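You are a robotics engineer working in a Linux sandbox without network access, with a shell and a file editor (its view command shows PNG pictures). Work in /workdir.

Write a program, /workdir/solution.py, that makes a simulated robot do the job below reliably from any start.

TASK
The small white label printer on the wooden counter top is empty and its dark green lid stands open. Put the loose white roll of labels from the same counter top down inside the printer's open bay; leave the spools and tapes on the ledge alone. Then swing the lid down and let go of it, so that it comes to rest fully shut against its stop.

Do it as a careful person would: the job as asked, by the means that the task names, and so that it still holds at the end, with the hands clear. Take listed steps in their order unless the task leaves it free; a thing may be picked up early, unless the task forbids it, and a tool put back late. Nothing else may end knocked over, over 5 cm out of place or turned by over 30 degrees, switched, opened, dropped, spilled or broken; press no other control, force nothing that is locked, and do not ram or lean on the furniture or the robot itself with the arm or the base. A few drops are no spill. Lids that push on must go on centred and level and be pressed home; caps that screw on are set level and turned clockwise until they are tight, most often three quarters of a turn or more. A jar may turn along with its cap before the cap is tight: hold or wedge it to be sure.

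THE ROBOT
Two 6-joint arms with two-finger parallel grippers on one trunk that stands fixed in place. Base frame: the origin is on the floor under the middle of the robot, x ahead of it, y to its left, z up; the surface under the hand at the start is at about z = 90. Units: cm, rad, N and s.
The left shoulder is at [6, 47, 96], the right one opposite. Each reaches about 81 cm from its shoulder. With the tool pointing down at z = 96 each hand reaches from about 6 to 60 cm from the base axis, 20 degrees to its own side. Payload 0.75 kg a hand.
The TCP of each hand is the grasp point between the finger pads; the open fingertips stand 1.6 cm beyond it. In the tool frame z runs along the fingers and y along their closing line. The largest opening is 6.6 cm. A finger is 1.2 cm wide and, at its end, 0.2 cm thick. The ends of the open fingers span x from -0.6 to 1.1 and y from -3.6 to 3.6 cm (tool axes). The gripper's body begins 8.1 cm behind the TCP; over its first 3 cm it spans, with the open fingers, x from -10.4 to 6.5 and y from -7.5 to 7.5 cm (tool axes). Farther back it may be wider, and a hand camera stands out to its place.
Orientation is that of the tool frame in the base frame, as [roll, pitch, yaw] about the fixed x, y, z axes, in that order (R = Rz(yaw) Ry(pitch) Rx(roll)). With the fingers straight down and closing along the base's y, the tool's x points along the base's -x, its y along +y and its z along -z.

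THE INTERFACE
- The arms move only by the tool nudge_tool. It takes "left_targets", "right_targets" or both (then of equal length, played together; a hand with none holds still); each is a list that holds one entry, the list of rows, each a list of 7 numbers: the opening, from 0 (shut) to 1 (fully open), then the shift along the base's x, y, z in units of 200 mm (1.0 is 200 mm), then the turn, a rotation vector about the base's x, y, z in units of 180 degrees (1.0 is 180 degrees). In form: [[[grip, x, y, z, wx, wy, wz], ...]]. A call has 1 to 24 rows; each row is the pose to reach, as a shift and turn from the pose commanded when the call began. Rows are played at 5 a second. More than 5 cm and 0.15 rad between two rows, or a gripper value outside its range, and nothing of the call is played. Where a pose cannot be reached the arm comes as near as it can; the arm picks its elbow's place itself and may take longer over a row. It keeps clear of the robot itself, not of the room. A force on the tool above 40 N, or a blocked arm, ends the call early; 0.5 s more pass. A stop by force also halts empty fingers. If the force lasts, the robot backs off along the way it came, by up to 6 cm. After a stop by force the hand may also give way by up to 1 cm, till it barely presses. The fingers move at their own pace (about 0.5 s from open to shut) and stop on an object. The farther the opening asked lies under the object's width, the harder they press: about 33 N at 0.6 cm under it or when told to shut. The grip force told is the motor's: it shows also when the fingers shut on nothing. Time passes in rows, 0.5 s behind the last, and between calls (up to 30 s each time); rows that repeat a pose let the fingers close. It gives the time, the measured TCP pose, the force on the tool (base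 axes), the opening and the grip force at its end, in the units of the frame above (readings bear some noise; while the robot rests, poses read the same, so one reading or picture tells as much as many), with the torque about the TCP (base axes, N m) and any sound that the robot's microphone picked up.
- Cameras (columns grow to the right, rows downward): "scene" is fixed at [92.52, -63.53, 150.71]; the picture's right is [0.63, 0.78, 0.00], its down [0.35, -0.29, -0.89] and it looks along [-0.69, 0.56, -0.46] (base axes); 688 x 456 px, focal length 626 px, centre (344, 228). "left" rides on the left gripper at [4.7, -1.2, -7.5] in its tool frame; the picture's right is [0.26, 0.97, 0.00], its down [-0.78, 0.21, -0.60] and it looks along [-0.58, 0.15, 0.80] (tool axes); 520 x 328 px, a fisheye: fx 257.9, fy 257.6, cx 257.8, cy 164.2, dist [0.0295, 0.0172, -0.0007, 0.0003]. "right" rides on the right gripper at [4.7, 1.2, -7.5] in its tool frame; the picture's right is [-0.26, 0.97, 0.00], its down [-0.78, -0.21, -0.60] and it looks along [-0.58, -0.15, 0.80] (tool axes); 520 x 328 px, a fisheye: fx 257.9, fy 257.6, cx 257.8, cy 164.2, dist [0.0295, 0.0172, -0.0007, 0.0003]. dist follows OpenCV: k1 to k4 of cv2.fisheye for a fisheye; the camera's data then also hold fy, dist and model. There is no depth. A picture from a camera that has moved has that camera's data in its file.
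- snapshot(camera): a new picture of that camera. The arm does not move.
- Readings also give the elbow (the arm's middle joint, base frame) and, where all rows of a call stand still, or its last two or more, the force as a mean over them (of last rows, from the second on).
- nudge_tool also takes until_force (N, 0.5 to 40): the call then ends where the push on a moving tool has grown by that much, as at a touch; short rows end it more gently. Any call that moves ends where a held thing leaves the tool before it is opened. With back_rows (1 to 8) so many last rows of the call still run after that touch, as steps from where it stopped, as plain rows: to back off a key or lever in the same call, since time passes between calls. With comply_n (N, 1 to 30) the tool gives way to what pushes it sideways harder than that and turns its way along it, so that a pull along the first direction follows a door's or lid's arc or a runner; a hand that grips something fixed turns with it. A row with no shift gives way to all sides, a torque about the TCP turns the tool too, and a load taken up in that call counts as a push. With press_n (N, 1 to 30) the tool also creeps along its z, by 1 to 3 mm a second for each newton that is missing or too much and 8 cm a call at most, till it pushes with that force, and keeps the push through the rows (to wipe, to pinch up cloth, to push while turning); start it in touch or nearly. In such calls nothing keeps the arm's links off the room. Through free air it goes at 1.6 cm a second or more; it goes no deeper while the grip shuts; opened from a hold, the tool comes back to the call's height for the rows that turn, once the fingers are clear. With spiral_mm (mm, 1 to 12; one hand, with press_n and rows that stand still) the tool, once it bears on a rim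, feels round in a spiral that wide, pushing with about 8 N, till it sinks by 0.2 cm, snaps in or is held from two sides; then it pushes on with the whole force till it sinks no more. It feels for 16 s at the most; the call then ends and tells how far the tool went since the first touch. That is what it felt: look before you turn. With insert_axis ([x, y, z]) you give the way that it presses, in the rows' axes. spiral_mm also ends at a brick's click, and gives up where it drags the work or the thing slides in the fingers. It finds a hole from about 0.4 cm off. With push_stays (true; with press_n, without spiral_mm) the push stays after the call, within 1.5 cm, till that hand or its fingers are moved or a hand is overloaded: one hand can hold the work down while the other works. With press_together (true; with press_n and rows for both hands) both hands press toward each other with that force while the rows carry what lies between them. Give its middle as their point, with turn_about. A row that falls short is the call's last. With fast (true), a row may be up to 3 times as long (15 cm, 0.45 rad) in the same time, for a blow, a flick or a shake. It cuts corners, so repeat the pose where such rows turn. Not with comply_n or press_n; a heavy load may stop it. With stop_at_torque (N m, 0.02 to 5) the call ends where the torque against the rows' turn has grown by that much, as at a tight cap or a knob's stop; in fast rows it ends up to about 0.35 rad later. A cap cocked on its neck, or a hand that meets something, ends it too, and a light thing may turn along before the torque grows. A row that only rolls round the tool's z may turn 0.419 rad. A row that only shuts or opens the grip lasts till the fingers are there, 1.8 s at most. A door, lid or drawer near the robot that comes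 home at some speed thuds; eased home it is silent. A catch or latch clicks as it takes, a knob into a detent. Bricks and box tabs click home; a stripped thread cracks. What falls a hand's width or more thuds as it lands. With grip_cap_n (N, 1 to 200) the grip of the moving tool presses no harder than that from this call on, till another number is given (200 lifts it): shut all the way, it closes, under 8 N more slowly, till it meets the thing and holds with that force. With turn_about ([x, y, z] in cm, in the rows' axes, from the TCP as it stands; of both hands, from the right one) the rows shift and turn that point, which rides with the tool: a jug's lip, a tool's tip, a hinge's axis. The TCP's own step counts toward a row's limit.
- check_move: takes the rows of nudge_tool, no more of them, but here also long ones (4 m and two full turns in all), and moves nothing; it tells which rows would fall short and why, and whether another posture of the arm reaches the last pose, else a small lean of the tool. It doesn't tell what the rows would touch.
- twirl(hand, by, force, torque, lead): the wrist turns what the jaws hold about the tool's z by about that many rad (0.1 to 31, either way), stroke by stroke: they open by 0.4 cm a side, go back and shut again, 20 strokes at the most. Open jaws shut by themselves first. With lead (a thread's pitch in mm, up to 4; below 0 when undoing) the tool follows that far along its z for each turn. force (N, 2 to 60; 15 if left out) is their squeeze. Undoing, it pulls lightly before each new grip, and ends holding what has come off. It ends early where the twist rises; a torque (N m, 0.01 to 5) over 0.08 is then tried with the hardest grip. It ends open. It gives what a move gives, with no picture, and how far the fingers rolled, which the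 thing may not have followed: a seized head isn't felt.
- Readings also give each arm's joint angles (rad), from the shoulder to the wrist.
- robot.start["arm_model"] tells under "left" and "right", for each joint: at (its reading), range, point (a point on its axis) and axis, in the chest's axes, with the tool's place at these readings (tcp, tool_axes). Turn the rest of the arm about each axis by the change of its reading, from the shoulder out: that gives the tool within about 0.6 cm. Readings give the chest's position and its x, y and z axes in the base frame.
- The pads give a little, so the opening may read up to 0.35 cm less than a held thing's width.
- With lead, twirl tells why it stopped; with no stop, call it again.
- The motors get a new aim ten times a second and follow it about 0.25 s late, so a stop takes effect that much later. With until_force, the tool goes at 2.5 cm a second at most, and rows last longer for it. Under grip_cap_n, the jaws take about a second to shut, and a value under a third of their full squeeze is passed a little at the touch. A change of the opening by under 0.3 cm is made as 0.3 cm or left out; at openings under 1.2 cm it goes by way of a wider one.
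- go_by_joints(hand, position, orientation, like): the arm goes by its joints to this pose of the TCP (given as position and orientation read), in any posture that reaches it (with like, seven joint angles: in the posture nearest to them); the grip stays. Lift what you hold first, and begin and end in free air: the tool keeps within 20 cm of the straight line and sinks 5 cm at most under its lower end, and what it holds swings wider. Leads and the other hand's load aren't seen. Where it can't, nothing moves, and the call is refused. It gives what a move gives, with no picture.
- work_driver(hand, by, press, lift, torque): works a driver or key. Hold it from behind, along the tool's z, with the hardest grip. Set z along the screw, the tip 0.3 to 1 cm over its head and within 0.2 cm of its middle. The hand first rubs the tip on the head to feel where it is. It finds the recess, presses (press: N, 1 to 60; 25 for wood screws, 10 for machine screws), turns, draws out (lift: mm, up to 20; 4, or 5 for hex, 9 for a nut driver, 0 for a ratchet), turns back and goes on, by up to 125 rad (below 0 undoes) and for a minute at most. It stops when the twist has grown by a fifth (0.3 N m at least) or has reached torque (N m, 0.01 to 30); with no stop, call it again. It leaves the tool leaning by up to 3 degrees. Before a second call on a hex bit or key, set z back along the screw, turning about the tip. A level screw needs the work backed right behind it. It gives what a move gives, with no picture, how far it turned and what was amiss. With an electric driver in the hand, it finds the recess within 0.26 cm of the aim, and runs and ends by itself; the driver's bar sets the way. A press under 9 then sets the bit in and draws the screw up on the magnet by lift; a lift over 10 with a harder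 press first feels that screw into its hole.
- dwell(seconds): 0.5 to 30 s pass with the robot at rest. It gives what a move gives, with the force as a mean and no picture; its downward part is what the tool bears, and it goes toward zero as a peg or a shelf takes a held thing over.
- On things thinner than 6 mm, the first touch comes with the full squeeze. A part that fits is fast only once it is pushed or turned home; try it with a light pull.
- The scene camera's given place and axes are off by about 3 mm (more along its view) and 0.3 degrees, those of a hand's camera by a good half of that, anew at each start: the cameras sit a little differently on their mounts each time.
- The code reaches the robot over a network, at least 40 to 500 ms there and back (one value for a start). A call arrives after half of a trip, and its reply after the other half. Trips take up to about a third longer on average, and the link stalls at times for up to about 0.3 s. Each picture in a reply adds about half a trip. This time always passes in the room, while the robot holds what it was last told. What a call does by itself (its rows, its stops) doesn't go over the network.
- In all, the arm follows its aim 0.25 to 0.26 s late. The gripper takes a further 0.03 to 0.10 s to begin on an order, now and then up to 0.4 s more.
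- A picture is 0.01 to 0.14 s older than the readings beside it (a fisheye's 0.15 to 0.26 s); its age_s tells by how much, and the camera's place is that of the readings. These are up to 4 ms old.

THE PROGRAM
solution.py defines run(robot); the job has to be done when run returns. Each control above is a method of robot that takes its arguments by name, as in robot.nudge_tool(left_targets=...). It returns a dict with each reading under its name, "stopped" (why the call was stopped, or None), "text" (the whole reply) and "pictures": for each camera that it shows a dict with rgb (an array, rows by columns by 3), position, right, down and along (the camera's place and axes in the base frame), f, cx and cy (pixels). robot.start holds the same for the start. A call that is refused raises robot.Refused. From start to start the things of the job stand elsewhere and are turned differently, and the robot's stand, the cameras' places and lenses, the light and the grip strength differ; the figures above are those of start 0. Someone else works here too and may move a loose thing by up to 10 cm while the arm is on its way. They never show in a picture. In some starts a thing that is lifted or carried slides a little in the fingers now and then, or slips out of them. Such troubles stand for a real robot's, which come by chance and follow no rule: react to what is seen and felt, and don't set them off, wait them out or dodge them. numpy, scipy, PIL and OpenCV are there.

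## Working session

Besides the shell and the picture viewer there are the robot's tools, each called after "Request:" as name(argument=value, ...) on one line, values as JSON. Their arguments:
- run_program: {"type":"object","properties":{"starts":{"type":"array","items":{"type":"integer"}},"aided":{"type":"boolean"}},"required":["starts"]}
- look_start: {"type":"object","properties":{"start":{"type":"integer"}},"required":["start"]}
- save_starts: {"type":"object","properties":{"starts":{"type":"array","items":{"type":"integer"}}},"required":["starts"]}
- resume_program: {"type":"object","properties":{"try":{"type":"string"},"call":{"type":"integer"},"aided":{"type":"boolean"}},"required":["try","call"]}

Start 0 reads:
time: 0.0
left_position: [30.03, 47.01, 115.76]
left_orientation: [-3.141, -0.008, 3.14]
left_wrist_force: [-0.5, -0.1, 0.1]
left_torque: [0.02, -0.02, 0.03]
left_gripper_width: 6.6
left_finger_force: 0.1
left_joint angles: [-0.002, -0.337, 0.0, 1.587, 0.0, 1.901, -0.005]
left_elbow: [1.68, 47.01, 126.29]
right_position: [30.02, -47.05, 115.84]
right_orientation: [-3.14, -0.007, -3.14]
right_wrist_force: [0.9, 0.9, -1.2]
right_torque: [-0.02, -0.02, -0.03]
right_gripper_width: 6.6
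right_finger_force: 0.0
right_joint angles: [0.0, -0.337, 0.0, 1.585, -0.002, 1.901, -0.003]
right_elbow: [1.73, -47.0, 126.28]
chest position: [-0.01, -0.01, 96.0]
chest axes: [[1.0, 0.0, 0.0], [0.0, 1.0, 0.0], [0.0, 0.0, 1.0]]
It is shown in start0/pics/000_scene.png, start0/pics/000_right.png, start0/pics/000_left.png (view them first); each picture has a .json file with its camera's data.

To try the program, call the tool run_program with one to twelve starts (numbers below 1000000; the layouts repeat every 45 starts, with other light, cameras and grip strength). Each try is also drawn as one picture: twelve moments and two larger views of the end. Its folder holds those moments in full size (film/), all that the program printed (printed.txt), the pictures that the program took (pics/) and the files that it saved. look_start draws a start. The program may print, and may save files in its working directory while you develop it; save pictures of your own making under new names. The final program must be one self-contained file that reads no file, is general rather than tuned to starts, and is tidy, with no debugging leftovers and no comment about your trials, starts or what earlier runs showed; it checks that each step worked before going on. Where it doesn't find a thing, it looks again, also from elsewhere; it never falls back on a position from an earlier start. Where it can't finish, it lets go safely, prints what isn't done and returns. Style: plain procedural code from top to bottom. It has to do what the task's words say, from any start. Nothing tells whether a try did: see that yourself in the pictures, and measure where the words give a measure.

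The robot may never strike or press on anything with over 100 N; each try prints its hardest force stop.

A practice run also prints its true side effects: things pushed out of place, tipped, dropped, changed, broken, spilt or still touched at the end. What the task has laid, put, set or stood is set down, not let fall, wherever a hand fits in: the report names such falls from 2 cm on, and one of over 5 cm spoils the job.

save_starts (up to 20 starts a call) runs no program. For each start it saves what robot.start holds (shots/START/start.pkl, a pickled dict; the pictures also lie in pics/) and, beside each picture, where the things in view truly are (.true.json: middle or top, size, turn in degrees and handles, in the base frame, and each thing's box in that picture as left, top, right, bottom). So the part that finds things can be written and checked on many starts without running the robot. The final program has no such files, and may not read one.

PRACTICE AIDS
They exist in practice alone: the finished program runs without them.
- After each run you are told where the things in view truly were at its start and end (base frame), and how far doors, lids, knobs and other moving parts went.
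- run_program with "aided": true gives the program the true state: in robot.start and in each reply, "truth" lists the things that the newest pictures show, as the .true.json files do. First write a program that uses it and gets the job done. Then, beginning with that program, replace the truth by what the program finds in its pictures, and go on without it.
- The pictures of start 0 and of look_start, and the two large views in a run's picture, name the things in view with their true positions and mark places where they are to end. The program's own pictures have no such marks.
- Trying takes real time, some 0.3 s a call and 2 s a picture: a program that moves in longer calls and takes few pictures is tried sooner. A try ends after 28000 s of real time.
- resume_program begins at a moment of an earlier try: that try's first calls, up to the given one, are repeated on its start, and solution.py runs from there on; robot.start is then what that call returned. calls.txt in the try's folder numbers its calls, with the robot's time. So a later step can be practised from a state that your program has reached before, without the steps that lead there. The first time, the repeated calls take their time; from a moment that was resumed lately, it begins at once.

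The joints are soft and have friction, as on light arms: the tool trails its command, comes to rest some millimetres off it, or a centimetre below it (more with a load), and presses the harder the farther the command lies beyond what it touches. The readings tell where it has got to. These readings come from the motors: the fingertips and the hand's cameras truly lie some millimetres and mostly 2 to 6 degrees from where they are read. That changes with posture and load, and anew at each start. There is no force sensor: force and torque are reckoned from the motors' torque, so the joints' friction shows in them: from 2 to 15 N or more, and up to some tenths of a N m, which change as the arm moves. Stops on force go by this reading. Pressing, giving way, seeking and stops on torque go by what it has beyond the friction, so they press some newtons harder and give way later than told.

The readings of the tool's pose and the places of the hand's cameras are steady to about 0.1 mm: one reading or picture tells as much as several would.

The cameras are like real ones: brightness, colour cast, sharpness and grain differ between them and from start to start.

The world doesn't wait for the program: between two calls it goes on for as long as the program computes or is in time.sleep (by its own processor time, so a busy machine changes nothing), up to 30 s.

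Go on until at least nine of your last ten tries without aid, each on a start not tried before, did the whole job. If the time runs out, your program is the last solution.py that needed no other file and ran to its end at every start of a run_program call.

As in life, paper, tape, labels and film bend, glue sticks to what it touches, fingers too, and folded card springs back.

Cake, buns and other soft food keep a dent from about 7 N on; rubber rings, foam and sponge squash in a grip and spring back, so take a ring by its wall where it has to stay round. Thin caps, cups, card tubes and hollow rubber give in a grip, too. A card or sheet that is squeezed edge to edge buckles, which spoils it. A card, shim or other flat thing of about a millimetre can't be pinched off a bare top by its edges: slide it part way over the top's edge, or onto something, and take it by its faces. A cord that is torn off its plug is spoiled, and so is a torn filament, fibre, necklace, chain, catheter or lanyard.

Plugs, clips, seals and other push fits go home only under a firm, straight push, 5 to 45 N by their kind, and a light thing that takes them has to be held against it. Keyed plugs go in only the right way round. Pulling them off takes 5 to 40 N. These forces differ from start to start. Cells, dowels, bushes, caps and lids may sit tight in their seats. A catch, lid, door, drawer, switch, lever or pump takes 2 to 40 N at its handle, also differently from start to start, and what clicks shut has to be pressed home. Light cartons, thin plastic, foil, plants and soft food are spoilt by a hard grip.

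```bash
cd /workdir; ls -laR . | head -50; cat start0/pics/*.json; nproc; python3 -c "import cv2, scipy, numpy; print(cv2.__version__, scipy.__version__, numpy.__version__)"; python3 --version
```

```text
.:
total 16
drwxr-xr-x  4 agent agent 4096 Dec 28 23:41 .
drwxr-xr-x 22 root  root  4096 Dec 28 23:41 ..
drwxr-xr-x  2 agent agent 4096 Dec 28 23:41 pics
drwxr-xr-x  3 agent agent 4096 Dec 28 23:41 start0

./pics:
total 8
drwxr-xr-x 2 agent agent 4096 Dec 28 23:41 .
drwxr-xr-x 4 agent agent 4096 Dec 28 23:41 ..

./start0:
total 12
drwxr-xr-x 3 agent agent 4096 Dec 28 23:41 .
drwxr-xr-x 4 agent agent 4096 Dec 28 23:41 ..
drwxr-xr-x 2 agent agent 4096 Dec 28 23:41 pics

./start0/pics:
total 1052
drwxr-xr-x 2 agent agent   4096 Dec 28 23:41 .
drwxr-xr-x 3 agent agent   4096 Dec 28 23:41 ..
-rw-r--r-- 1 agent agent    270 Jan  1  1970 000_left.json
-rw-r--r-- 1 agent agent 266710 Jan  1  1970 000_left.png
-rw-r--r-- 1 agent agent    274 Jan  1  1970 000_right.json
-rw-r--r-- 1 agent agent 264474 Jan  1  1970 000_right.png
-rw-r--r-- 1 agent agent    195 Jan  1  1970 000_scene.json
-rw-r--r-- 1 agent agent 517944 Jan  1  1970 000_scene.png
{"position": [25.32, 45.77, 123.39], "right": [-0.254, 0.9673, 0.001], "down": [0.7815, 0.2047, 0.5894], "along": [0.5699, 0.1504, -0.8078], "f": 257.9, "cx": 257.8, "cy": 164.2, "fy": 257.6, "dist": [0.0295, 0.0172, -0.0007, 0.0003], "model": "fisheye", "age_s": 0.156}{"position": [25.39, -45.73, 123.33], "right": [0.2539, 0.9673, -0.0037], "down": [0.7805, -0.2026, 0.5914], "along": [0.5713, -0.153, -0.8063], "f": 257.9, "cx": 257.8, "cy": 164.2, "fy": 257.6, "dist": [0.0295, 0.0172, -0.0007, 0.0003], "model": "fisheye", "age_s": 0.203}{"position": [92.52, -63.53, 150.71], "right": [0.6278, 0.7783, 0.0], "down": [0.3541, -0.2856, -0.8905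], "along": [-0.6931, 0.5591, -0.455], "f": 626.4, "cx": 344.0, "cy": 228.0, "age_s": 0.105}2
4.12.0 1.16.1 2.3.5
Python 3.13.15
```

View /workdir/start0/pics/000_scene.png

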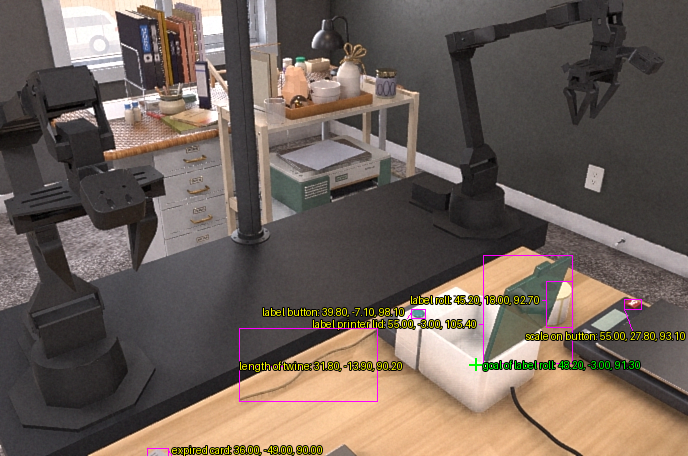

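View /workdir/start0/pics/000_right.png

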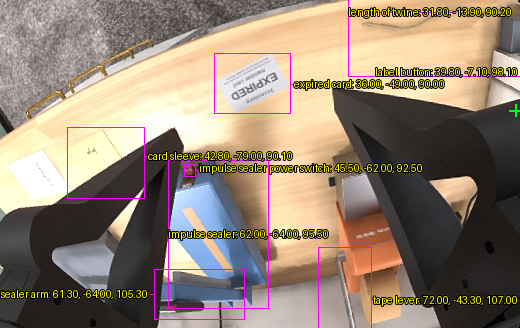

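View /workdir/start0/pics/000_left.png

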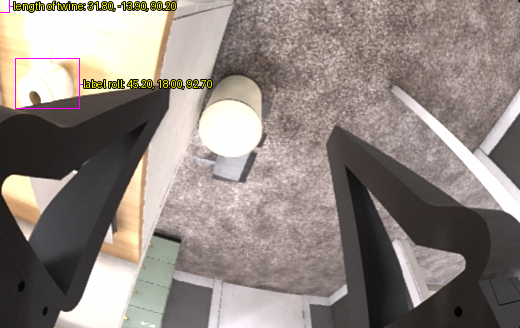

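Request:
save_starts(starts=[0,1,2,3,4,5,6,7,8,9,10,11,12,13,14,15,16,17,18,19])

```text
shots/0: start.pkl, pics/000_scene.true.json, pics/000_right.true.json, pics/000_left.true.json
shots/1: start.pkl, pics/000_scene.true.json, pics/000_right.true.json, pics/000_left.true.json
shots/2: start.pkl, pics/000_scene.true.json, pics/000_right.true.json, pics/000_left.true.json
shots/3: start.pkl, pics/000_scene.true.json, pics/000_right.true.json, pics/000_left.true.json
shots/4: start.pkl, pics/000_scene.true.json, pics/000_right.true.json, pics/000_left.true.json
shots/5: start.pkl, pics/000_scene.true.json, pics/000_right.true.json, pics/000_left.true.json
shots/6: start.pkl, pics/000_scene.true.json, pics/000_right.true.json, pics/000_left.true.json
shots/7: start.pkl, pics/000_scene.true.json, pics/000_right.true.json, pics/000_left.true.json
shots/8: start.pkl, pics/000_scene.true.json, pics/000_right.true.json, pics/000_left.true.json
shots/9: start.pkl, pics/000_scene.true.json, pics/000_right.true.json, pics/000_left.true.json
shots/10: start.pkl, pics/000_scene.true.json, pics/000_right.true.json, pics/000_left.true.json
shots/11: start.pkl, pics/000_scene.true.json, pics/000_right.true.json, pics/000_left.true.json
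shots/12: start.pkl, pics/000_scene.true.json, pics/000_right.true.json, pics/000_left.true.json
shots/13: start.pkl, pics/000_scene.true.json, pics/000_right.true.json, pics/000_left.true.json
shots/14: start.pkl, pics/000_scene.true.json, pics/000_right.true.json, pics/000_left.true.json
shots/15: start.pkl, pics/000_scene.true.json, pics/000_right.true.json, pics/000_left.true.json
shots/16: start.pkl, pics/000_scene.true.json, pics/000_right.true.json, pics/000_left.true.json
shots/17: start.pkl, pics/000_scene.true.json, pics/000_right.true.json, pics/000_left.true.json
shots/18: start.pkl, pics/000_scene.true.json, pics/000_right.true.json, pics/000_left.true.json
shots/19: start.pkl, pics/000_scene.true.json, pics/000_right.true.json, pics/000_left.true.json
```

Request:
look_start(start=1)

```text
time: 0.0
left_position: [30.05, 47.04, 115.87]
left_orientation: [3.141, -0.003, 3.14]
left_wrist_force: [0.1, -0.1, -0.8]
left_torque: [0.0, 0.02, 0.0]
left_gripper_width: 6.59
left_finger_force: 0.1
left_joint angles: [-0.002, -0.337, 0.0, 1.585, 0.0, 1.899, -0.003]
left_elbow: [1.7, 46.99, 126.31]
right_position: [30.06, -47.05, 115.85]
right_orientation: [-3.14, -0.005, -3.142]
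right_wrist_force: [-0.1, -0.3, -0.7]
right_torque: [-0.01, 0.04, 0.06]
right_gripper_width: 6.59
right_finger_force: 0.0
right_joint angles: [-0.002, -0.337, 0.0, 1.583, -0.002, 1.901, -0.003]
right_elbow: [1.71, -47.01, 126.3]
chest position: [-0.0, -0.0, 96.0]
chest axes: [[1.0, 0.0, 0.0], [0.0, 1.0, 0.0], [0.0, 0.0, 1.0]]
pictures: runs/002_start1/pics/000_scene.png, runs/002_start1/pics/000_right.png, runs/002_start1/pics/000_left.png
```

```bash
cd /workdir; ls shots/0 shots/0/pics; cat shots/0/pics/000_scene.true.json; echo; python3 -c "
import pickle
d=pickle.load(open('shots/0/start.pkl','rb'))
for k,v in d.items():
    if k=='pictures':
        for c,p in v.items(): print(c,{a:(b if a!='rgb' else b.shape) for a,b in p.items()})
    else: print(k, repr(v))
"
```

```text
shots/0:
pics
start.pkl

shots/0/pics:
000_left.json
000_left.png
000_left.true.json
000_right.json
000_right.png
000_right.true.json
000_scene.json
000_scene.png
000_scene.true.json
{"time_s": 0.0, "things": [{"name": "label roll", "centre": [45.2, 18.0, 92.7], "size": [7.2, 7.2, 5.5], "yaw": 162.0, "tilt": 0, "foot_top_z": [90.0, 95.5], "box": [546, 281, 572, 327]}, {"name": "label roll bay", "top": [48.2, -3.0, 91.3], "size": [11.4, 10.4], "yaw": -90.0}, {"name": "label printer lid", "centre": [55.0, -3.0, 105.4], "handles": [[56.3, -3.0, 111.8]], "moves": "turns", "axis": [-0.01, 1.0, 0.0], "pivot": [54.4, -3.0, 99.3], "now": 97.9, "shut_open": [0.0, 100.0], "box": [483, 255, 572, 363]}, {"name": "expired card", "centre": [36.0, -49.0, 90.0], "size": [8.5, 5.4, 0.1], "yaw": -78.0, "tilt": 0, "foot_top_z": [90.0, 90.1], "box": [147, 448, 168, 456]}, {"name": "impulse sealer power switch", "centre": [45.5, -62.0, 92.5], "handles": [[45.1, -62.0, 92.5]], "moves": "slides", "axis": [0.0, 0.0, 1.0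], "now": -0.0, "shut_open": [0.0, 1.4]}, {"name": "sealer arm", "centre": [61.3, -64.0, 105.3], "handles": [[53.2, -64.0, 111.8]], "moves": "turns", "axis": [0.0, -1.0, 0.0], "pivot": [75.5, -64.0, 99.2], "now": -0.0, "shut_open": [0.0, 24.0]}, {"name": "scale on button", "centre": [55.0, 27.8, 93.1], "handles": [[55.0, 27.8, 93.3]], "moves": "slides", "axis": [0.0, 0.0, -1.0], "now": -0.0, "shut_open": [0.0, 0.2], "box": [624, 299, 641, 309]}, {"name": "length of twine", "centre": [31.8, -13.9, 90.2], "corners": [[32.3, 5.1, 90.2], [31.4, -32.9, 90.2], [31.4, -32.9, 90.2], [32.3, 5.1, 90.2]], "top_z": 90.2, "box": [239, 328, 377, 401]}, {"name": "impulse sealer", "centre": [62.0, -64.0, 95.5], "size": [12.0, 32.0, 11.0], "yaw": -90.0, "tilt": 0, "foot_top_z": [90.0, 101.0]}, {"name": "card sleeve", "centre": [42.8, -79.0, 90.1], "size": [10.6, 15.0, 0.2], "yaw": -87.0, "tilt": 0, "foot_top_z": [90.0, 90.2]}, {"name": "tape lever", "centre": [72.0, -43.3, 107.0], "handles": [[73.0, -45.0, 112.0]], "moves": "turns", "axis": [0.0, -1.0, 0.0], "pivot": [70.0, -35.0, 97.0], "now": -0.0, "shut_open": [0.0, 65.0]}, {"name": "label button", "centre": [39.8, -7.1, 98.1], "handles": [[39.8, -7.1, 98.3]], "moves": "slides", "axis": [-0.02, 0.0, -1.0], "now": -0.0, "shut_open": [0.0, 0.2], "box": [411, 309, 425, 318]}]}
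stopped None
text 'time: 0.0\nleft_position: [30.03, 47.01, 115.76]\nleft_orientation: [-3.141, -0.008, 3.14]\nleft_wrist_force: [-0.5, -0.1, 0.1]\nleft_torque: [0.02, -0.02, 0.03]\nleft_gripper_width: 6.6\nleft_finger_force: 0.1\nleft_joint angles: [-0.002, -0.337, 0.0, 1.587, 0.0, 1.901, -0.005]\nleft_elbow: [1.68, 47.01, 126.29]\nright_position: [30.02, -47.05, 115.84]\nright_orientation: [-3.14, -0.007, -3.14]\nright_wrist_force: [0.9, 0.9, -1.2]\nright_torque: [-0.02, -0.02, -0.03]\nright_gripper_width: 6.6\nright_finger_force: 0.0\nright_joint angles: [0.0, -0.337, 0.0, 1.585, -0.002, 1.901, -0.003]\nright_elbow: [1.73, -47.0, 126.28]\nchest position: [-0.01, -0.01, 96.0]\nchest axes: [[1.0, 0.0, 0.0], [0.0, 1.0, 0.0], [0.0, 0.0, 1.0]]'
time 0.0
left_position [30.03, 47.01, 115.76]
left_orientation [-3.141, -0.008, 3.14]
left_wrist_force [-0.5, -0.1, 0.1]
left_torque [0.02, -0.02, 0.03]
left_gripper_width 6.6
left_finger_force 0.1
left_joint angles [-0.002, -0.337, 0.0, 1.587, 0.0, 1.901, -0.005]
left_elbow [1.68, 47.01, 126.29]
right_position [30.02, -47.05, 115.84]
right_orientation [-3.14, -0.007, -3.14]
right_wrist_force [0.9, 0.9, -1.2]
right_torque [-0.02, -0.02, -0.03]
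right_gripper_width 6.6
right_finger_force 0.0
right_joint angles [0.0, -0.337, 0.0, 1.585, -0.002, 1.901, -0.003]
right_elbow [1.73, -47.0, 126.28]
chest position [-0.01, -0.01, 96.0]
chest axes [[1.0, 0.0, 0.0], [0.0, 1.0, 0.0], [0.0, 0.0, 1.0]]
scene {'position': array([ 92.52, -63.53, 150.71]), 'right': array([0.6278, 0.7783, 0.    ]), 'down': array([ 0.3541, -0.2856, -0.8905]), 'along': array([-0.6931,  0.5591, -0.455 ]), 'f': 626.4, 'cx': 344.0, 'cy': 228.0, 'age_s': 0.105, 'rgb': (456, 688, 3)}
right {'position': array([ 25.39, -45.73, 123.33]), 'right': array([ 0.2539,  0.9673, -0.0037]), 'down': array([ 0.7805, -0.2026,  0.5914]), 'along': array([ 0.5713, -0.153 , -0.8063]), 'f': 257.9, 'cx': 257.8, 'cy': 164.2, 'fy': 257.6, 'dist': array([ 0.0295,  0.0172, -0.0007,  0.0003]), 'model': 'fisheye', 'age_s': 0.203, 'rgb': (328, 520, 3)}
left {'position': array([ 25.32,  45.77, 123.39]), 'right': array([-0.254 ,  0.9673,  0.001 ]), 'down': array([0.7815, 0.2047, 0.5894]), 'along': array([ 0.5699,  0.1504, -0.8078]), 'f': 257.9, 'cx': 257.8, 'cy': 164.2, 'fy': 257.6, 'dist': array([ 0.0295,  0.0172, -0.0007,  0.0003]), 'model': 'fisheye', 'age_s': 0.156, 'rgb': (328, 520, 3)}
arm_model {'left': {'at': [-0.00157, -0.33598, 0.0, 1.5865, 0.00052, 1.89997, -0.00454], 'range': [[-3.05433, 3.05433], [-1.81514, 1.22173], [0.0, 0.0], [0.03491, 3.10669], [-3.05433, 3.05433], [-1.8326, 2.19911], [-3.05433, 3.05433]], 'point': [[6.0, 47.0, -4.8], [6.0, 47.0, 0.0], [6.0, 47.0, 0.0], [1.73, 46.99, 30.29], [20.71, 47.02, 36.58], [30.21, 47.04, 39.73], [30.11, 47.03, 29.26]], 'axis': [[0.0, 0.0, -1.0], [-0.0016, 1.0, 0.0], [0.0, 0.0, 0.0], [-0.0016, 1.0, 0.0], [-0.9492, -0.0015, -0.3148], [-0.0014, 1.0, -0.0005], [0.0089, 0.0005, 1.0]], 'slides': [False, False, False, False, False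, False, False], 'tcp': [30.04, 47.03, 19.76], 'tool_axes': [[-1.0, 0.0022, 0.0081], [0.0022, 1.0, -0.0005], [-0.0081, -0.0005, -1.0]]}, 'right': {'at': [-0.00087, -0.3365, 0.0, 1.58406, -0.00122, 1.90136, -0.00349], 'range': [[-3.05433, 3.05433], [-1.81514, 1.22173], [0.0, 0.0], [0.03491, 3.10669], [-3.05433, 3.05433], [-1.8326, 2.19911], [-3.05433, 3.05433]], 'point': [[6.0, -47.0, -4.81], [6.0, -47.0, 0.0], [6.0, -47.0, 0.0], [1.72, -47.0, 30.28], [20.68, -47.01, 36.63], [30.16, -47.02, 39.81], [30.09, -47.03, 29.34]], 'axis': [[0.0, 0.0, 1.0], [0.0008, 1.0, 0.0], [0.0, 0.0, 0.0], [0.0008, 1.0, 0.0], [0.9483, -0.0008, 0.3175], [0.0012, 1.0, -0.0011], [-0.0075, -0.0011, -1.0]], 'slides': [False, False, False, False, False, False, False], 'tcp': [30.02, -47.04, 19.84], 'tool_axes': [[-1.0, -0.0015, 0.0067], [-0.0015, 1.0, -0.0011], [-0.0067, -0.0011, -1.0]]}}
```

Request:
save_starts(starts=[20,21,22,23,24,25,26,27,28,29,30,31,32,33,34])

```text
shots/20: start.pkl, pics/000_scene.true.json, pics/000_right.true.json, pics/000_left.true.json
shots/21: start.pkl, pics/000_scene.true.json, pics/000_right.true.json, pics/000_left.true.json
shots/22: start.pkl, pics/000_scene.true.json, pics/000_right.true.json, pics/000_left.true.json
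shots/23: start.pkl, pics/000_scene.true.json, pics/000_right.true.json, pics/000_left.true.json
shots/24: start.pkl, pics/000_scene.true.json, pics/000_right.true.json, pics/000_left.true.json
shots/25: start.pkl, pics/000_scene.true.json, pics/000_right.true.json, pics/000_left.true.json
shots/26: start.pkl, pics/000_scene.true.json, pics/000_right.true.json, pics/000_left.true.json
shots/27: start.pkl, pics/000_scene.true.json, pics/000_right.true.json, pics/000_left.true.json
shots/28: start.pkl, pics/000_scene.true.json, pics/000_right.true.json, pics/000_left.true.json
shots/29: start.pkl, pics/000_scene.true.json, pics/000_right.true.json, pics/000_left.true.json
shots/30: start.pkl, pics/000_scene.true.json, pics/000_right.true.json, pics/000_left.true.json
shots/31: start.pkl, pics/000_scene.true.json, pics/000_right.true.json, pics/000_left.true.json
shots/32: start.pkl, pics/000_scene.true.json, pics/000_right.true.json, pics/000_left.true.json
shots/33: start.pkl, pics/000_scene.true.json, pics/000_right.true.json, pics/000_left.true.json
shots/34: start.pkl, pics/000_scene.true.json, pics/000_right.true.json, pics/000_left.true.json
```

```bash
cd /workdir; cat > lst.py <<'E'
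import json,glob,pickle,numpy as np
for s in range(45):
    try: d=pickle.load(open(f'shots/{s}/start.pkl','rb'))
    except: continue
    T={}
    for c in ['scene','left','right']:
        for t in json.load(open(f'shots/{s}/pics/000_{c}.true.json'))['things']:
            T.setdefault(t['name'],t)
    r=T.get('label roll',{});b=T.get('label roll bay',{});l=T.get('label printer lid',{})
    print(s,'roll',r.get('centre'),r.get('size'),r.get('tilt'),'bay',b.get('top'),b.get('size'),b.get('yaw'),'lid',l.get('pivot'),l.get('handles'),l.get('now'),l.get('shut_open'), 'btn',T.get('label button',{}).get('centre'))
    print('     cam',d['pictures']['scene']['position'],d['pictures']['scene']['along'],d['pictures']['scene']['f'],d['left_position'], [k for k in T if not k.startswith('label')])
E
python3 lst.py
```

```text
0 roll [45.2, 18.0, 92.7] [7.2, 7.2, 5.5] 0 bay [48.2, -3.0, 91.3] [11.4, 10.4] -90.0 lid [54.4, -3.0, 99.3] [[56.3, -3.0, 111.8]] 97.9 [0.0, 100.0] btn [39.8, -7.1, 98.1]
     cam [ 92.52 -63.53 150.71] [-0.6931  0.5591 -0.455 ] 626.4 [30.03, 47.01, 115.76] ['expired card', 'impulse sealer power switch', 'sealer arm', 'scale on button', 'length of twine', 'impulse sealer', 'card sleeve', 'tape lever']
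1 roll [43.5, 18.5, 92.7] [7.2, 7.2, 5.5] 0 bay [48.2, 2.0, 91.3] [11.4, 10.4] -90.0 lid [54.4, 2.0, 99.3] [[56.4, 2.0, 111.8]] 97.9 [0.0, 100.0] btn None
     cam [ 79.66  77.87 138.27] [-0.5713 -0.7699 -0.2844] 626.4 [30.05, 47.04, 115.87] ['expired card', 'impulse sealer power switch', 'sealer arm', 'scale on button', 'card sleeve', 'impulse sealer', 'scale tare button', 'tape lever']
2 roll [50.7, 14.9, 92.7] [7.2, 7.2, 5.5] 0 bay None None None lid [64.4, -8.0, 99.3] [[66.3, -8.0, 111.8]] 97.9 [0.0, 100.0] btn [49.8, -12.1, 98.1]
     cam [107.9   62.61 148.99] [-0.7428 -0.5491 -0.383 ] 626.4 [30.07, 47.01, 115.76] ['expired card', 'impulse sealer power switch', 'length of twine']
3 roll [50.0, 11.8, 92.7] [7.2, 7.2, 5.5] 0 bay None None None lid [59.4, -3.0, 99.3] [[61.3, -3.0, 111.8]] 97.9 [0.0, 100.0] btn None
     cam [ 97.12  72.38 131.31] [-0.7155 -0.6735 -0.1857] 626.4 [30.05, 47.06, 115.81] ['expired card', 'impulse sealer power switch', 'sealer arm', 'length of twine', 'card sleeve']
4 roll [39.8, 25.7, 92.7] [7.2, 7.2, 5.5] 0 bay None None None lid [54.4, 7.0, 99.3] [[56.3, 7.0, 111.8]] 97.9 [0.0, 100.0] btn [39.8, 2.9, 98.1]
     cam [ 97.71 -66.19 138.88] [-0.7456  0.6023 -0.2851] 626.4 [27.34, 22.54, 122.54] ['expired card', 'impulse sealer power switch', 'sealer arm', 'card sleeve', 'impulse sealer', 'scale tare button', 'length of twine', 'scale on button']
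5 roll [39.5, 27.5, 92.7] [7.2, 7.2, 5.5] 0 bay None None None lid [59.4, 2.0, 99.3] [[61.3, 2.0, 111.8]] 97.9 [0.0, 100.0] btn None
     cam [117.71  95.25 144.08] [-0.6938 -0.6744 -0.2527] 626.4 [30.01, 47.0, 115.77] ['expired card', 'impulse sealer power switch', 'sealer arm', 'scale on button', 'card sleeve']
6 roll [32.0, 17.0, 92.7] [7.2, 7.2, 5.5] 0 bay None None None lid [54.4, -3.0, 99.3] [[56.3, -3.0, 111.8]] 97.9 [0.0, 100.0] btn [39.8, -7.1, 98.1]
     cam [ 94.5   57.12 149.7 ] [-0.7436 -0.5171 -0.4239] 626.4 [30.03, 46.98, 115.8] ['expired card', 'impulse sealer power switch', 'sealer arm', 'length of twine', 'impulse sealer', 'card sleeve', 'tape lever']
7 roll [40.4, 14.3, 92.7] [7.2, 7.2, 5.5] 0 bay [48.2, 2.0, 91.3] [11.4, 10.4] -90.0 lid [54.4, 2.0, 99.3] [[56.3, 2.0, 111.8]] 97.9 [0.0, 100.0] btn None
     cam [127.91  85.17 135.46] [-0.7804 -0.5995 -0.1779] 626.4 [30.04, 47.06, 115.76] ['expired card', 'impulse sealer power switch', 'sealer arm', 'scale on button', 'card sleeve', 'impulse sealer', 'scale tare button', 'tape lever']
8 roll [48.6, 13.5, 92.7] [7.2, 7.2, 5.5] 0 bay None None None lid [59.4, -13.0, 99.3] [[61.4, -13.0, 111.8]] 97.9 [0.0, 100.0] btn [44.8, -17.1, 98.1]
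     cam [ 83.29 -80.47 137.52] [-0.5741  0.7577 -0.3103] 573.9 [30.07, 47.02, 115.79] ['expired card', 'length of twine']
9 roll [43.0, 16.6, 92.7] [7.2, 7.2, 5.5] 0 bay None None None lid [59.4, 2.0, 99.3] [[61.3, 2.0, 111.8]] 97.9 [0.0, 100.0] btn None
     cam [105.66 -97.82 163.91] [-0.5737  0.7037 -0.4192] 626.4 [30.06, 47.0, 115.79] ['expired card', 'impulse sealer power switch', 'sealer arm', 'scale on button', 'card sleeve']
10 roll [40.8, 13.6, 92.7] [7.2, 7.2, 5.5] 0 bay None None None lid [54.4, -8.0, 99.3] [[56.3, -8.0, 111.8]] 97.9 [0.0, 100.0] btn [39.8, -12.1, 98.1]
     cam [ 78.77 -80.61 130.48] [-0.5715  0.793  -0.2111] 584.9 [30.04, 46.97, 115.85] ['expired card', 'length of twine', 'sealer arm', 'scale on button', 'tape lever', 'impulse sealer']
11 roll [31.7, 26.9, 92.7] [7.2, 7.2, 5.5] 0 bay [48.2, 7.0, 91.3] [11.4, 10.4] -90.0 lid [54.4, 7.0, 99.3] [[56.3, 7.0, 111.8]] 97.9 [0.0, 100.0] btn None
     cam [ 99.16 -55.3  143.9 ] [-0.7857  0.4989 -0.3658] 626.4 [30.06, 46.99, 115.81] ['expired card', 'impulse sealer power switch', 'sealer arm', 'scale on button', 'card sleeve', 'impulse sealer', 'scale tare button', 'tape lever']
12 roll [42.6, 24.1, 92.7] [7.2, 7.2, 5.5] 0 bay None None None lid [54.4, -3.0, 99.3] [[56.3, -3.0, 111.8]] 97.9 [0.0, 100.0] btn [39.8, -7.1, 98.1]
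     cam [ 92.15  70.99 134.04] [-0.7073 -0.6662 -0.2367] 626.4 [30.02, 46.97, 115.85] ['expired card', 'impulse sealer power switch', 'sealer arm', 'length of twine', 'impulse sealer', 'card sleeve', 'tape lever']
13 roll [48.2, 9.8, 92.7] [7.2, 7.2, 5.5] 0 bay None None None lid [59.4, -3.0, 99.3] [[61.3, -3.0, 111.8]] 97.9 [0.0, 100.0] btn None
     cam [102.29  63.3  144.88] [-0.7531 -0.5592 -0.3466] 626.4 [30.04, 47.02, 115.83] ['expired card', 'impulse sealer power switch', 'sealer arm', 'length of twine', 'card sleeve']
14 roll [35.9, 11.9, 92.7] [7.2, 7.2, 5.5] 0 bay [48.2, -3.0, 91.3] [11.4, 10.4] -90.0 lid [54.4, -3.0, 99.3] [[56.3, -3.0, 111.8]] 97.9 [0.0, 100.0] btn [39.8, -7.1, 98.1]
     cam [ 90.21  67.31 140.71] [-0.7013 -0.6459 -0.3015] 626.4 [30.05, 47.03, 115.85] ['expired card', 'impulse sealer power switch', 'sealer arm', 'length of twine', 'impulse sealer', 'card sleeve', 'tape lever']
15 roll [50.4, 6.4, 92.7] [7.2, 7.2, 5.5] 0 bay None None None lid [59.4, -13.0, 99.3] [[61.3, -13.0, 111.8]] 97.9 [0.0, 100.0] btn [44.8, -17.1, 98.1]
     cam [128.05  79.97 164.46] [-0.7292 -0.5545 -0.4011] 626.4 [30.03, 47.02, 115.76] ['expired card', 'length of twine', 'impulse sealer power switch']
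16 roll [38.6, 19.6, 92.7] [7.2, 7.2, 5.5] 0 bay [48.2, 2.0, 91.3] [11.4, 10.4] -90.0 lid [54.4, 2.0, 99.3] [[56.3, 2.0, 111.8]] 97.9 [0.0, 100.0] btn None
     cam [ 93.78  67.62 136.83] [-0.7406 -0.6183 -0.2631] 626.4 [30.04, 46.98, 115.8] ['expired card', 'impulse sealer power switch', 'sealer arm', 'card sleeve', 'impulse sealer', 'tape lever', 'scale tare button']
17 roll [36.1, 16.4, 92.7] [7.2, 7.2, 5.5] 0 bay None None None lid [59.4, -3.0, 99.3] [[61.3, -3.0, 111.8]] 97.9 [0.0, 100.0] btn None
     cam [100.63  58.29 144.83] [-0.7673 -0.5269 -0.3657] 626.4 [30.02, 47.03, 115.81] ['expired card', 'impulse sealer power switch', 'sealer arm', 'length of twine', 'card sleeve']
18 roll [43.3, 24.4, 92.7] [7.2, 7.2, 5.5] 0 bay None None None lid [59.4, -3.0, 99.3] [[61.4, -3.0, 111.8]] 97.9 [0.0, 100.0] btn None
     cam [ 98.78  69.04 134.49] [-0.7362 -0.6351 -0.2338] 626.4 [30.02, 47.02, 115.84] ['expired card', 'impulse sealer power switch', 'sealer arm', 'length of twine', 'card sleeve']
19 roll [42.7, 28.6, 92.7] [7.2, 7.2, 5.5] 0 bay [48.2, 2.0, 91.3] [11.4, 10.4] -90.0 lid [54.4, 2.0, 99.3] [[56.3, 2.0, 111.8]] 97.9 [0.0, 100.0] btn None
     cam [100.98 104.97 147.8 ] [-0.5707 -0.7657 -0.2967] 626.4 [30.03, 46.98, 115.76] ['expired card', 'impulse sealer power switch', 'sealer arm', 'scale on button', 'card sleeve', 'impulse sealer', 'tape lever', 'scale tare button']
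20 roll [43.1, 25.8, 92.7] [7.2, 7.2, 5.5] 0 bay None None None lid [59.4, 2.0, 99.3] [[61.3, 2.0, 111.8]] 97.9 [0.0, 100.0] btn None
     cam [ 76.8   83.48 132.06] [-0.4986 -0.8378 -0.2225] 619.2 [29.99, 46.98, 115.81] ['expired card', 'impulse sealer power switch', 'sealer arm', 'scale on button', 'card sleeve']
21 roll [37.7, 28.4, 92.7] [7.2, 7.2, 5.5] 0 bay [48.2, 2.0, 91.3] [11.4, 10.4] -90.0 lid [54.4, 2.0, 99.3] [[56.3, 2.0, 111.8]] 97.9 [0.0, 100.0] btn None
     cam [102.92 -94.67 164.24] [-0.5854  0.6897 -0.4261] 626.4 [30.02, 47.0, 115.84] ['expired card', 'impulse sealer power switch', 'sealer arm', 'scale on button', 'card sleeve', 'impulse sealer', 'tape lever', 'scale tare button']
22 roll [31.1, 14.6, 92.7] [7.2, 7.2, 5.5] 0 bay None None None lid [54.4, -3.0, 99.3] [[56.3, -3.0, 111.8]] 97.9 [0.0, 100.0] btn [39.8, -7.1, 98.1]
     cam [ 94.74 -58.89 144.98] [-0.7452  0.5307 -0.4037] 607.6 [30.0, 46.97, 115.8] ['expired card', 'impulse sealer power switch', 'sealer arm', 'scale on button', 'length of twine', 'impulse sealer', 'card sleeve', 'tape lever']
23 roll [40.6, 22.8, 92.7] [7.2, 7.2, 5.5] 0 bay None None None lid [54.4, 7.0, 99.3] [[56.3, 7.0, 111.8]] 97.9 [0.0, 100.0] btn None
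     cam [ 91.99 -68.25 142.19] [-0.6931  0.6442 -0.3234] 626.4 [30.1, 46.98, 115.8] ['expired card', 'impulse sealer power switch', 'sealer arm', 'scale on button', 'card sleeve', 'impulse sealer', 'scale tare button']
24 roll [39.1, 19.1, 92.7] [7.2, 7.2, 5.5] 0 bay None None None lid [54.4, 2.0, 99.3] [[56.3, 2.0, 111.8]] 97.9 [0.0, 100.0] btn None
     cam [ 73.94 -77.17 147.17] [-0.4943  0.7805 -0.3827] 626.4 [29.99, 46.99, 115.78] ['expired card', 'impulse sealer power switch', 'sealer arm', 'scale on button', 'card sleeve', 'impulse sealer', 'tape lever', 'scale tare button']
25 roll [37.4, 21.9, 92.7] [7.2, 7.2, 5.5] 0 bay None None None lid [59.4, 2.0, 99.3] [[61.3, 2.0, 111.8]] 97.9 [0.0, 100.0] btn None
     cam [ 80.53  76.04 143.88] [-0.5501 -0.7581 -0.3503] 626.4 [30.05, 46.93, 115.76] ['expired card', 'impulse sealer power switch', 'sealer arm', 'card sleeve']
26 roll [45.3, 26.7, 92.7] [7.2, 7.2, 5.5] 0 bay None None None lid [59.4, 2.0, 99.3] [[61.4, 2.0, 111.8]] 97.9 [0.0, 100.0] btn None
     cam [ 95.96 106.33 160.92] [-0.4909 -0.7713 -0.4051] 626.4 [30.03, 46.99, 115.81] ['expired card', 'impulse sealer power switch', 'sealer arm', 'scale on button', 'card sleeve']
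27 roll [44.7, 7.8, 92.7] [7.2, 7.2, 5.5] 0 bay None None None lid [64.4, -8.0, 99.3] [[66.3, -8.0, 111.8]] 97.9 [0.0, 100.0] btn [49.8, -12.1, 98.1]
     cam [ 96.53  73.27 137.78] [-0.6675 -0.7004 -0.2528] 624.2 [30.07, 46.95, 115.74] ['expired card', 'length of twine', 'impulse sealer power switch']
28 roll [33.4, 11.4, 92.7] [7.2, 7.2, 5.5] 0 bay None None None lid [54.4, -8.0, 99.3] [[56.3, -8.0, 111.8]] 97.9 [0.0, 100.0] btn [39.8, -12.1, 98.1]
     cam [107.74  90.65 162.57] [-0.6323 -0.6694 -0.3899] 626.4 [30.03, 47.0, 115.83] ['expired card', 'length of twine', 'sealer arm', 'scale on button', 'tape lever']
29 roll [44.5, 8.7, 92.7] [7.2, 7.2, 5.5] 0 bay None None None lid [54.4, -8.0, 99.3] [[56.3, -8.0, 111.8]] 97.9 [0.0, 100.0] btn [39.8, -12.1, 98.1]
     cam [ 93.61  66.82 142.89] [-0.7118 -0.6279 -0.3148] 626.4 [30.04, 46.97, 115.83] ['expired card', 'length of twine', 'sealer arm', 'tape lever', 'impulse sealer']
30 roll [43.7, 26.4, 92.7] [7.2, 7.2, 5.5] 0 bay [48.2, 7.0, 91.3] [11.4, 10.4] -90.0 lid [54.4, 7.0, 99.3] [[56.3, 7.0, 111.8]] 97.9 [0.0, 100.0] btn None
     cam [ 69.53  84.12 132.34] [-0.4469 -0.8622 -0.2387] 585.2 [30.01, 47.02, 115.8] ['expired card', 'impulse sealer power switch', 'sealer arm', 'scale on button', 'card sleeve', 'impulse sealer', 'scale tare button', 'postal scale']
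31 roll [38.3, 24.1, 92.7] [7.2, 7.2, 5.5] 0 bay [48.2, 7.0, 91.3] [11.4, 10.4] -90.0 lid [54.4, 7.0, 99.3] [[56.3, 7.0, 111.8]] 97.9 [0.0, 100.0] btn None
     cam [ 82.66  77.91 127.93] [-0.6286 -0.7606 -0.1622] 616.2 [30.03, 47.05, 115.83] ['expired card', 'impulse sealer power switch', 'sealer arm', 'scale on button', 'card sleeve', 'impulse sealer', 'tape lever']
32 roll [48.2, 4.0, 92.7] [7.2, 7.2, 5.5] 0 bay None None None lid [59.4, -13.0, 99.3] [[61.3, -13.0, 111.8]] 97.9 [0.0, 100.0] btn [44.8, -17.1, 98.1]
     cam [104.51  69.67 132.85] [-0.7499 -0.6347 -0.1865] 626.4 [30.03, 47.03, 115.76] ['length of twine']
33 roll [39.3, 23.2, 92.7] [7.2, 7.2, 5.5] 0 bay None None None lid [54.4, -3.0, 99.3] [[56.3, -3.0, 111.8]] 97.9 [0.0, 100.0] btn [39.8, -7.1, 98.1]
     cam [ 89.07 -69.96 140.35] [-0.6821  0.6528 -0.3294] 616.8 [30.03, 47.03, 115.78] ['expired card', 'sealer arm', 'scale on button', 'length of twine', 'impulse sealer', 'card sleeve', 'tape lever']
34 roll [44.7, 30.0, 92.7] [7.2, 7.2, 5.5] 0 bay None None None lid [59.4, 2.0, 99.3] [[61.4, 2.0, 111.8]] 97.9 [0.0, 100.0] btn None
     cam [104.03  58.4  149.71] [-0.7598 -0.4858 -0.4321] 626.4 [29.99, 46.97, 115.86] ['expired card', 'impulse sealer power switch', 'sealer arm', 'card sleeve']
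```

```bash
cd /workdir; cat > mont.py <<'E'
import pickle,numpy as np,cv2,sys
def mont(starts,name,cam='scene',cols=3,sc=1.0):
    ims=[]
    for s in starts:
        d=pickle.load(open(f'shots/{s}/start.pkl','rb'))
        im=d['pictures'][cam]['rgb'][:,:,::-1].copy()
        im=cv2.resize(im,None,fx=sc,fy=sc,interpolation=cv2.INTER_AREA)
        cv2.putText(im,str(s),(5,20),0,0.7,(0,0,255),2)
        ims.append(im)
    while len(ims)%cols: ims.append(ims[0]*0)
    cv2.imwrite(name,np.vstack([np.hstack(ims[i:i+cols]) for i in range(0,len(ims),cols)]))
if __name__=='__main__':
    mont(range(0,9),'m0.png');mont(range(9,18),'m1.png');mont(range(18,27),'m2.png');mont(range(27,35),'m3.png')
E
python3 mont.py
```

```text
(no output)
```

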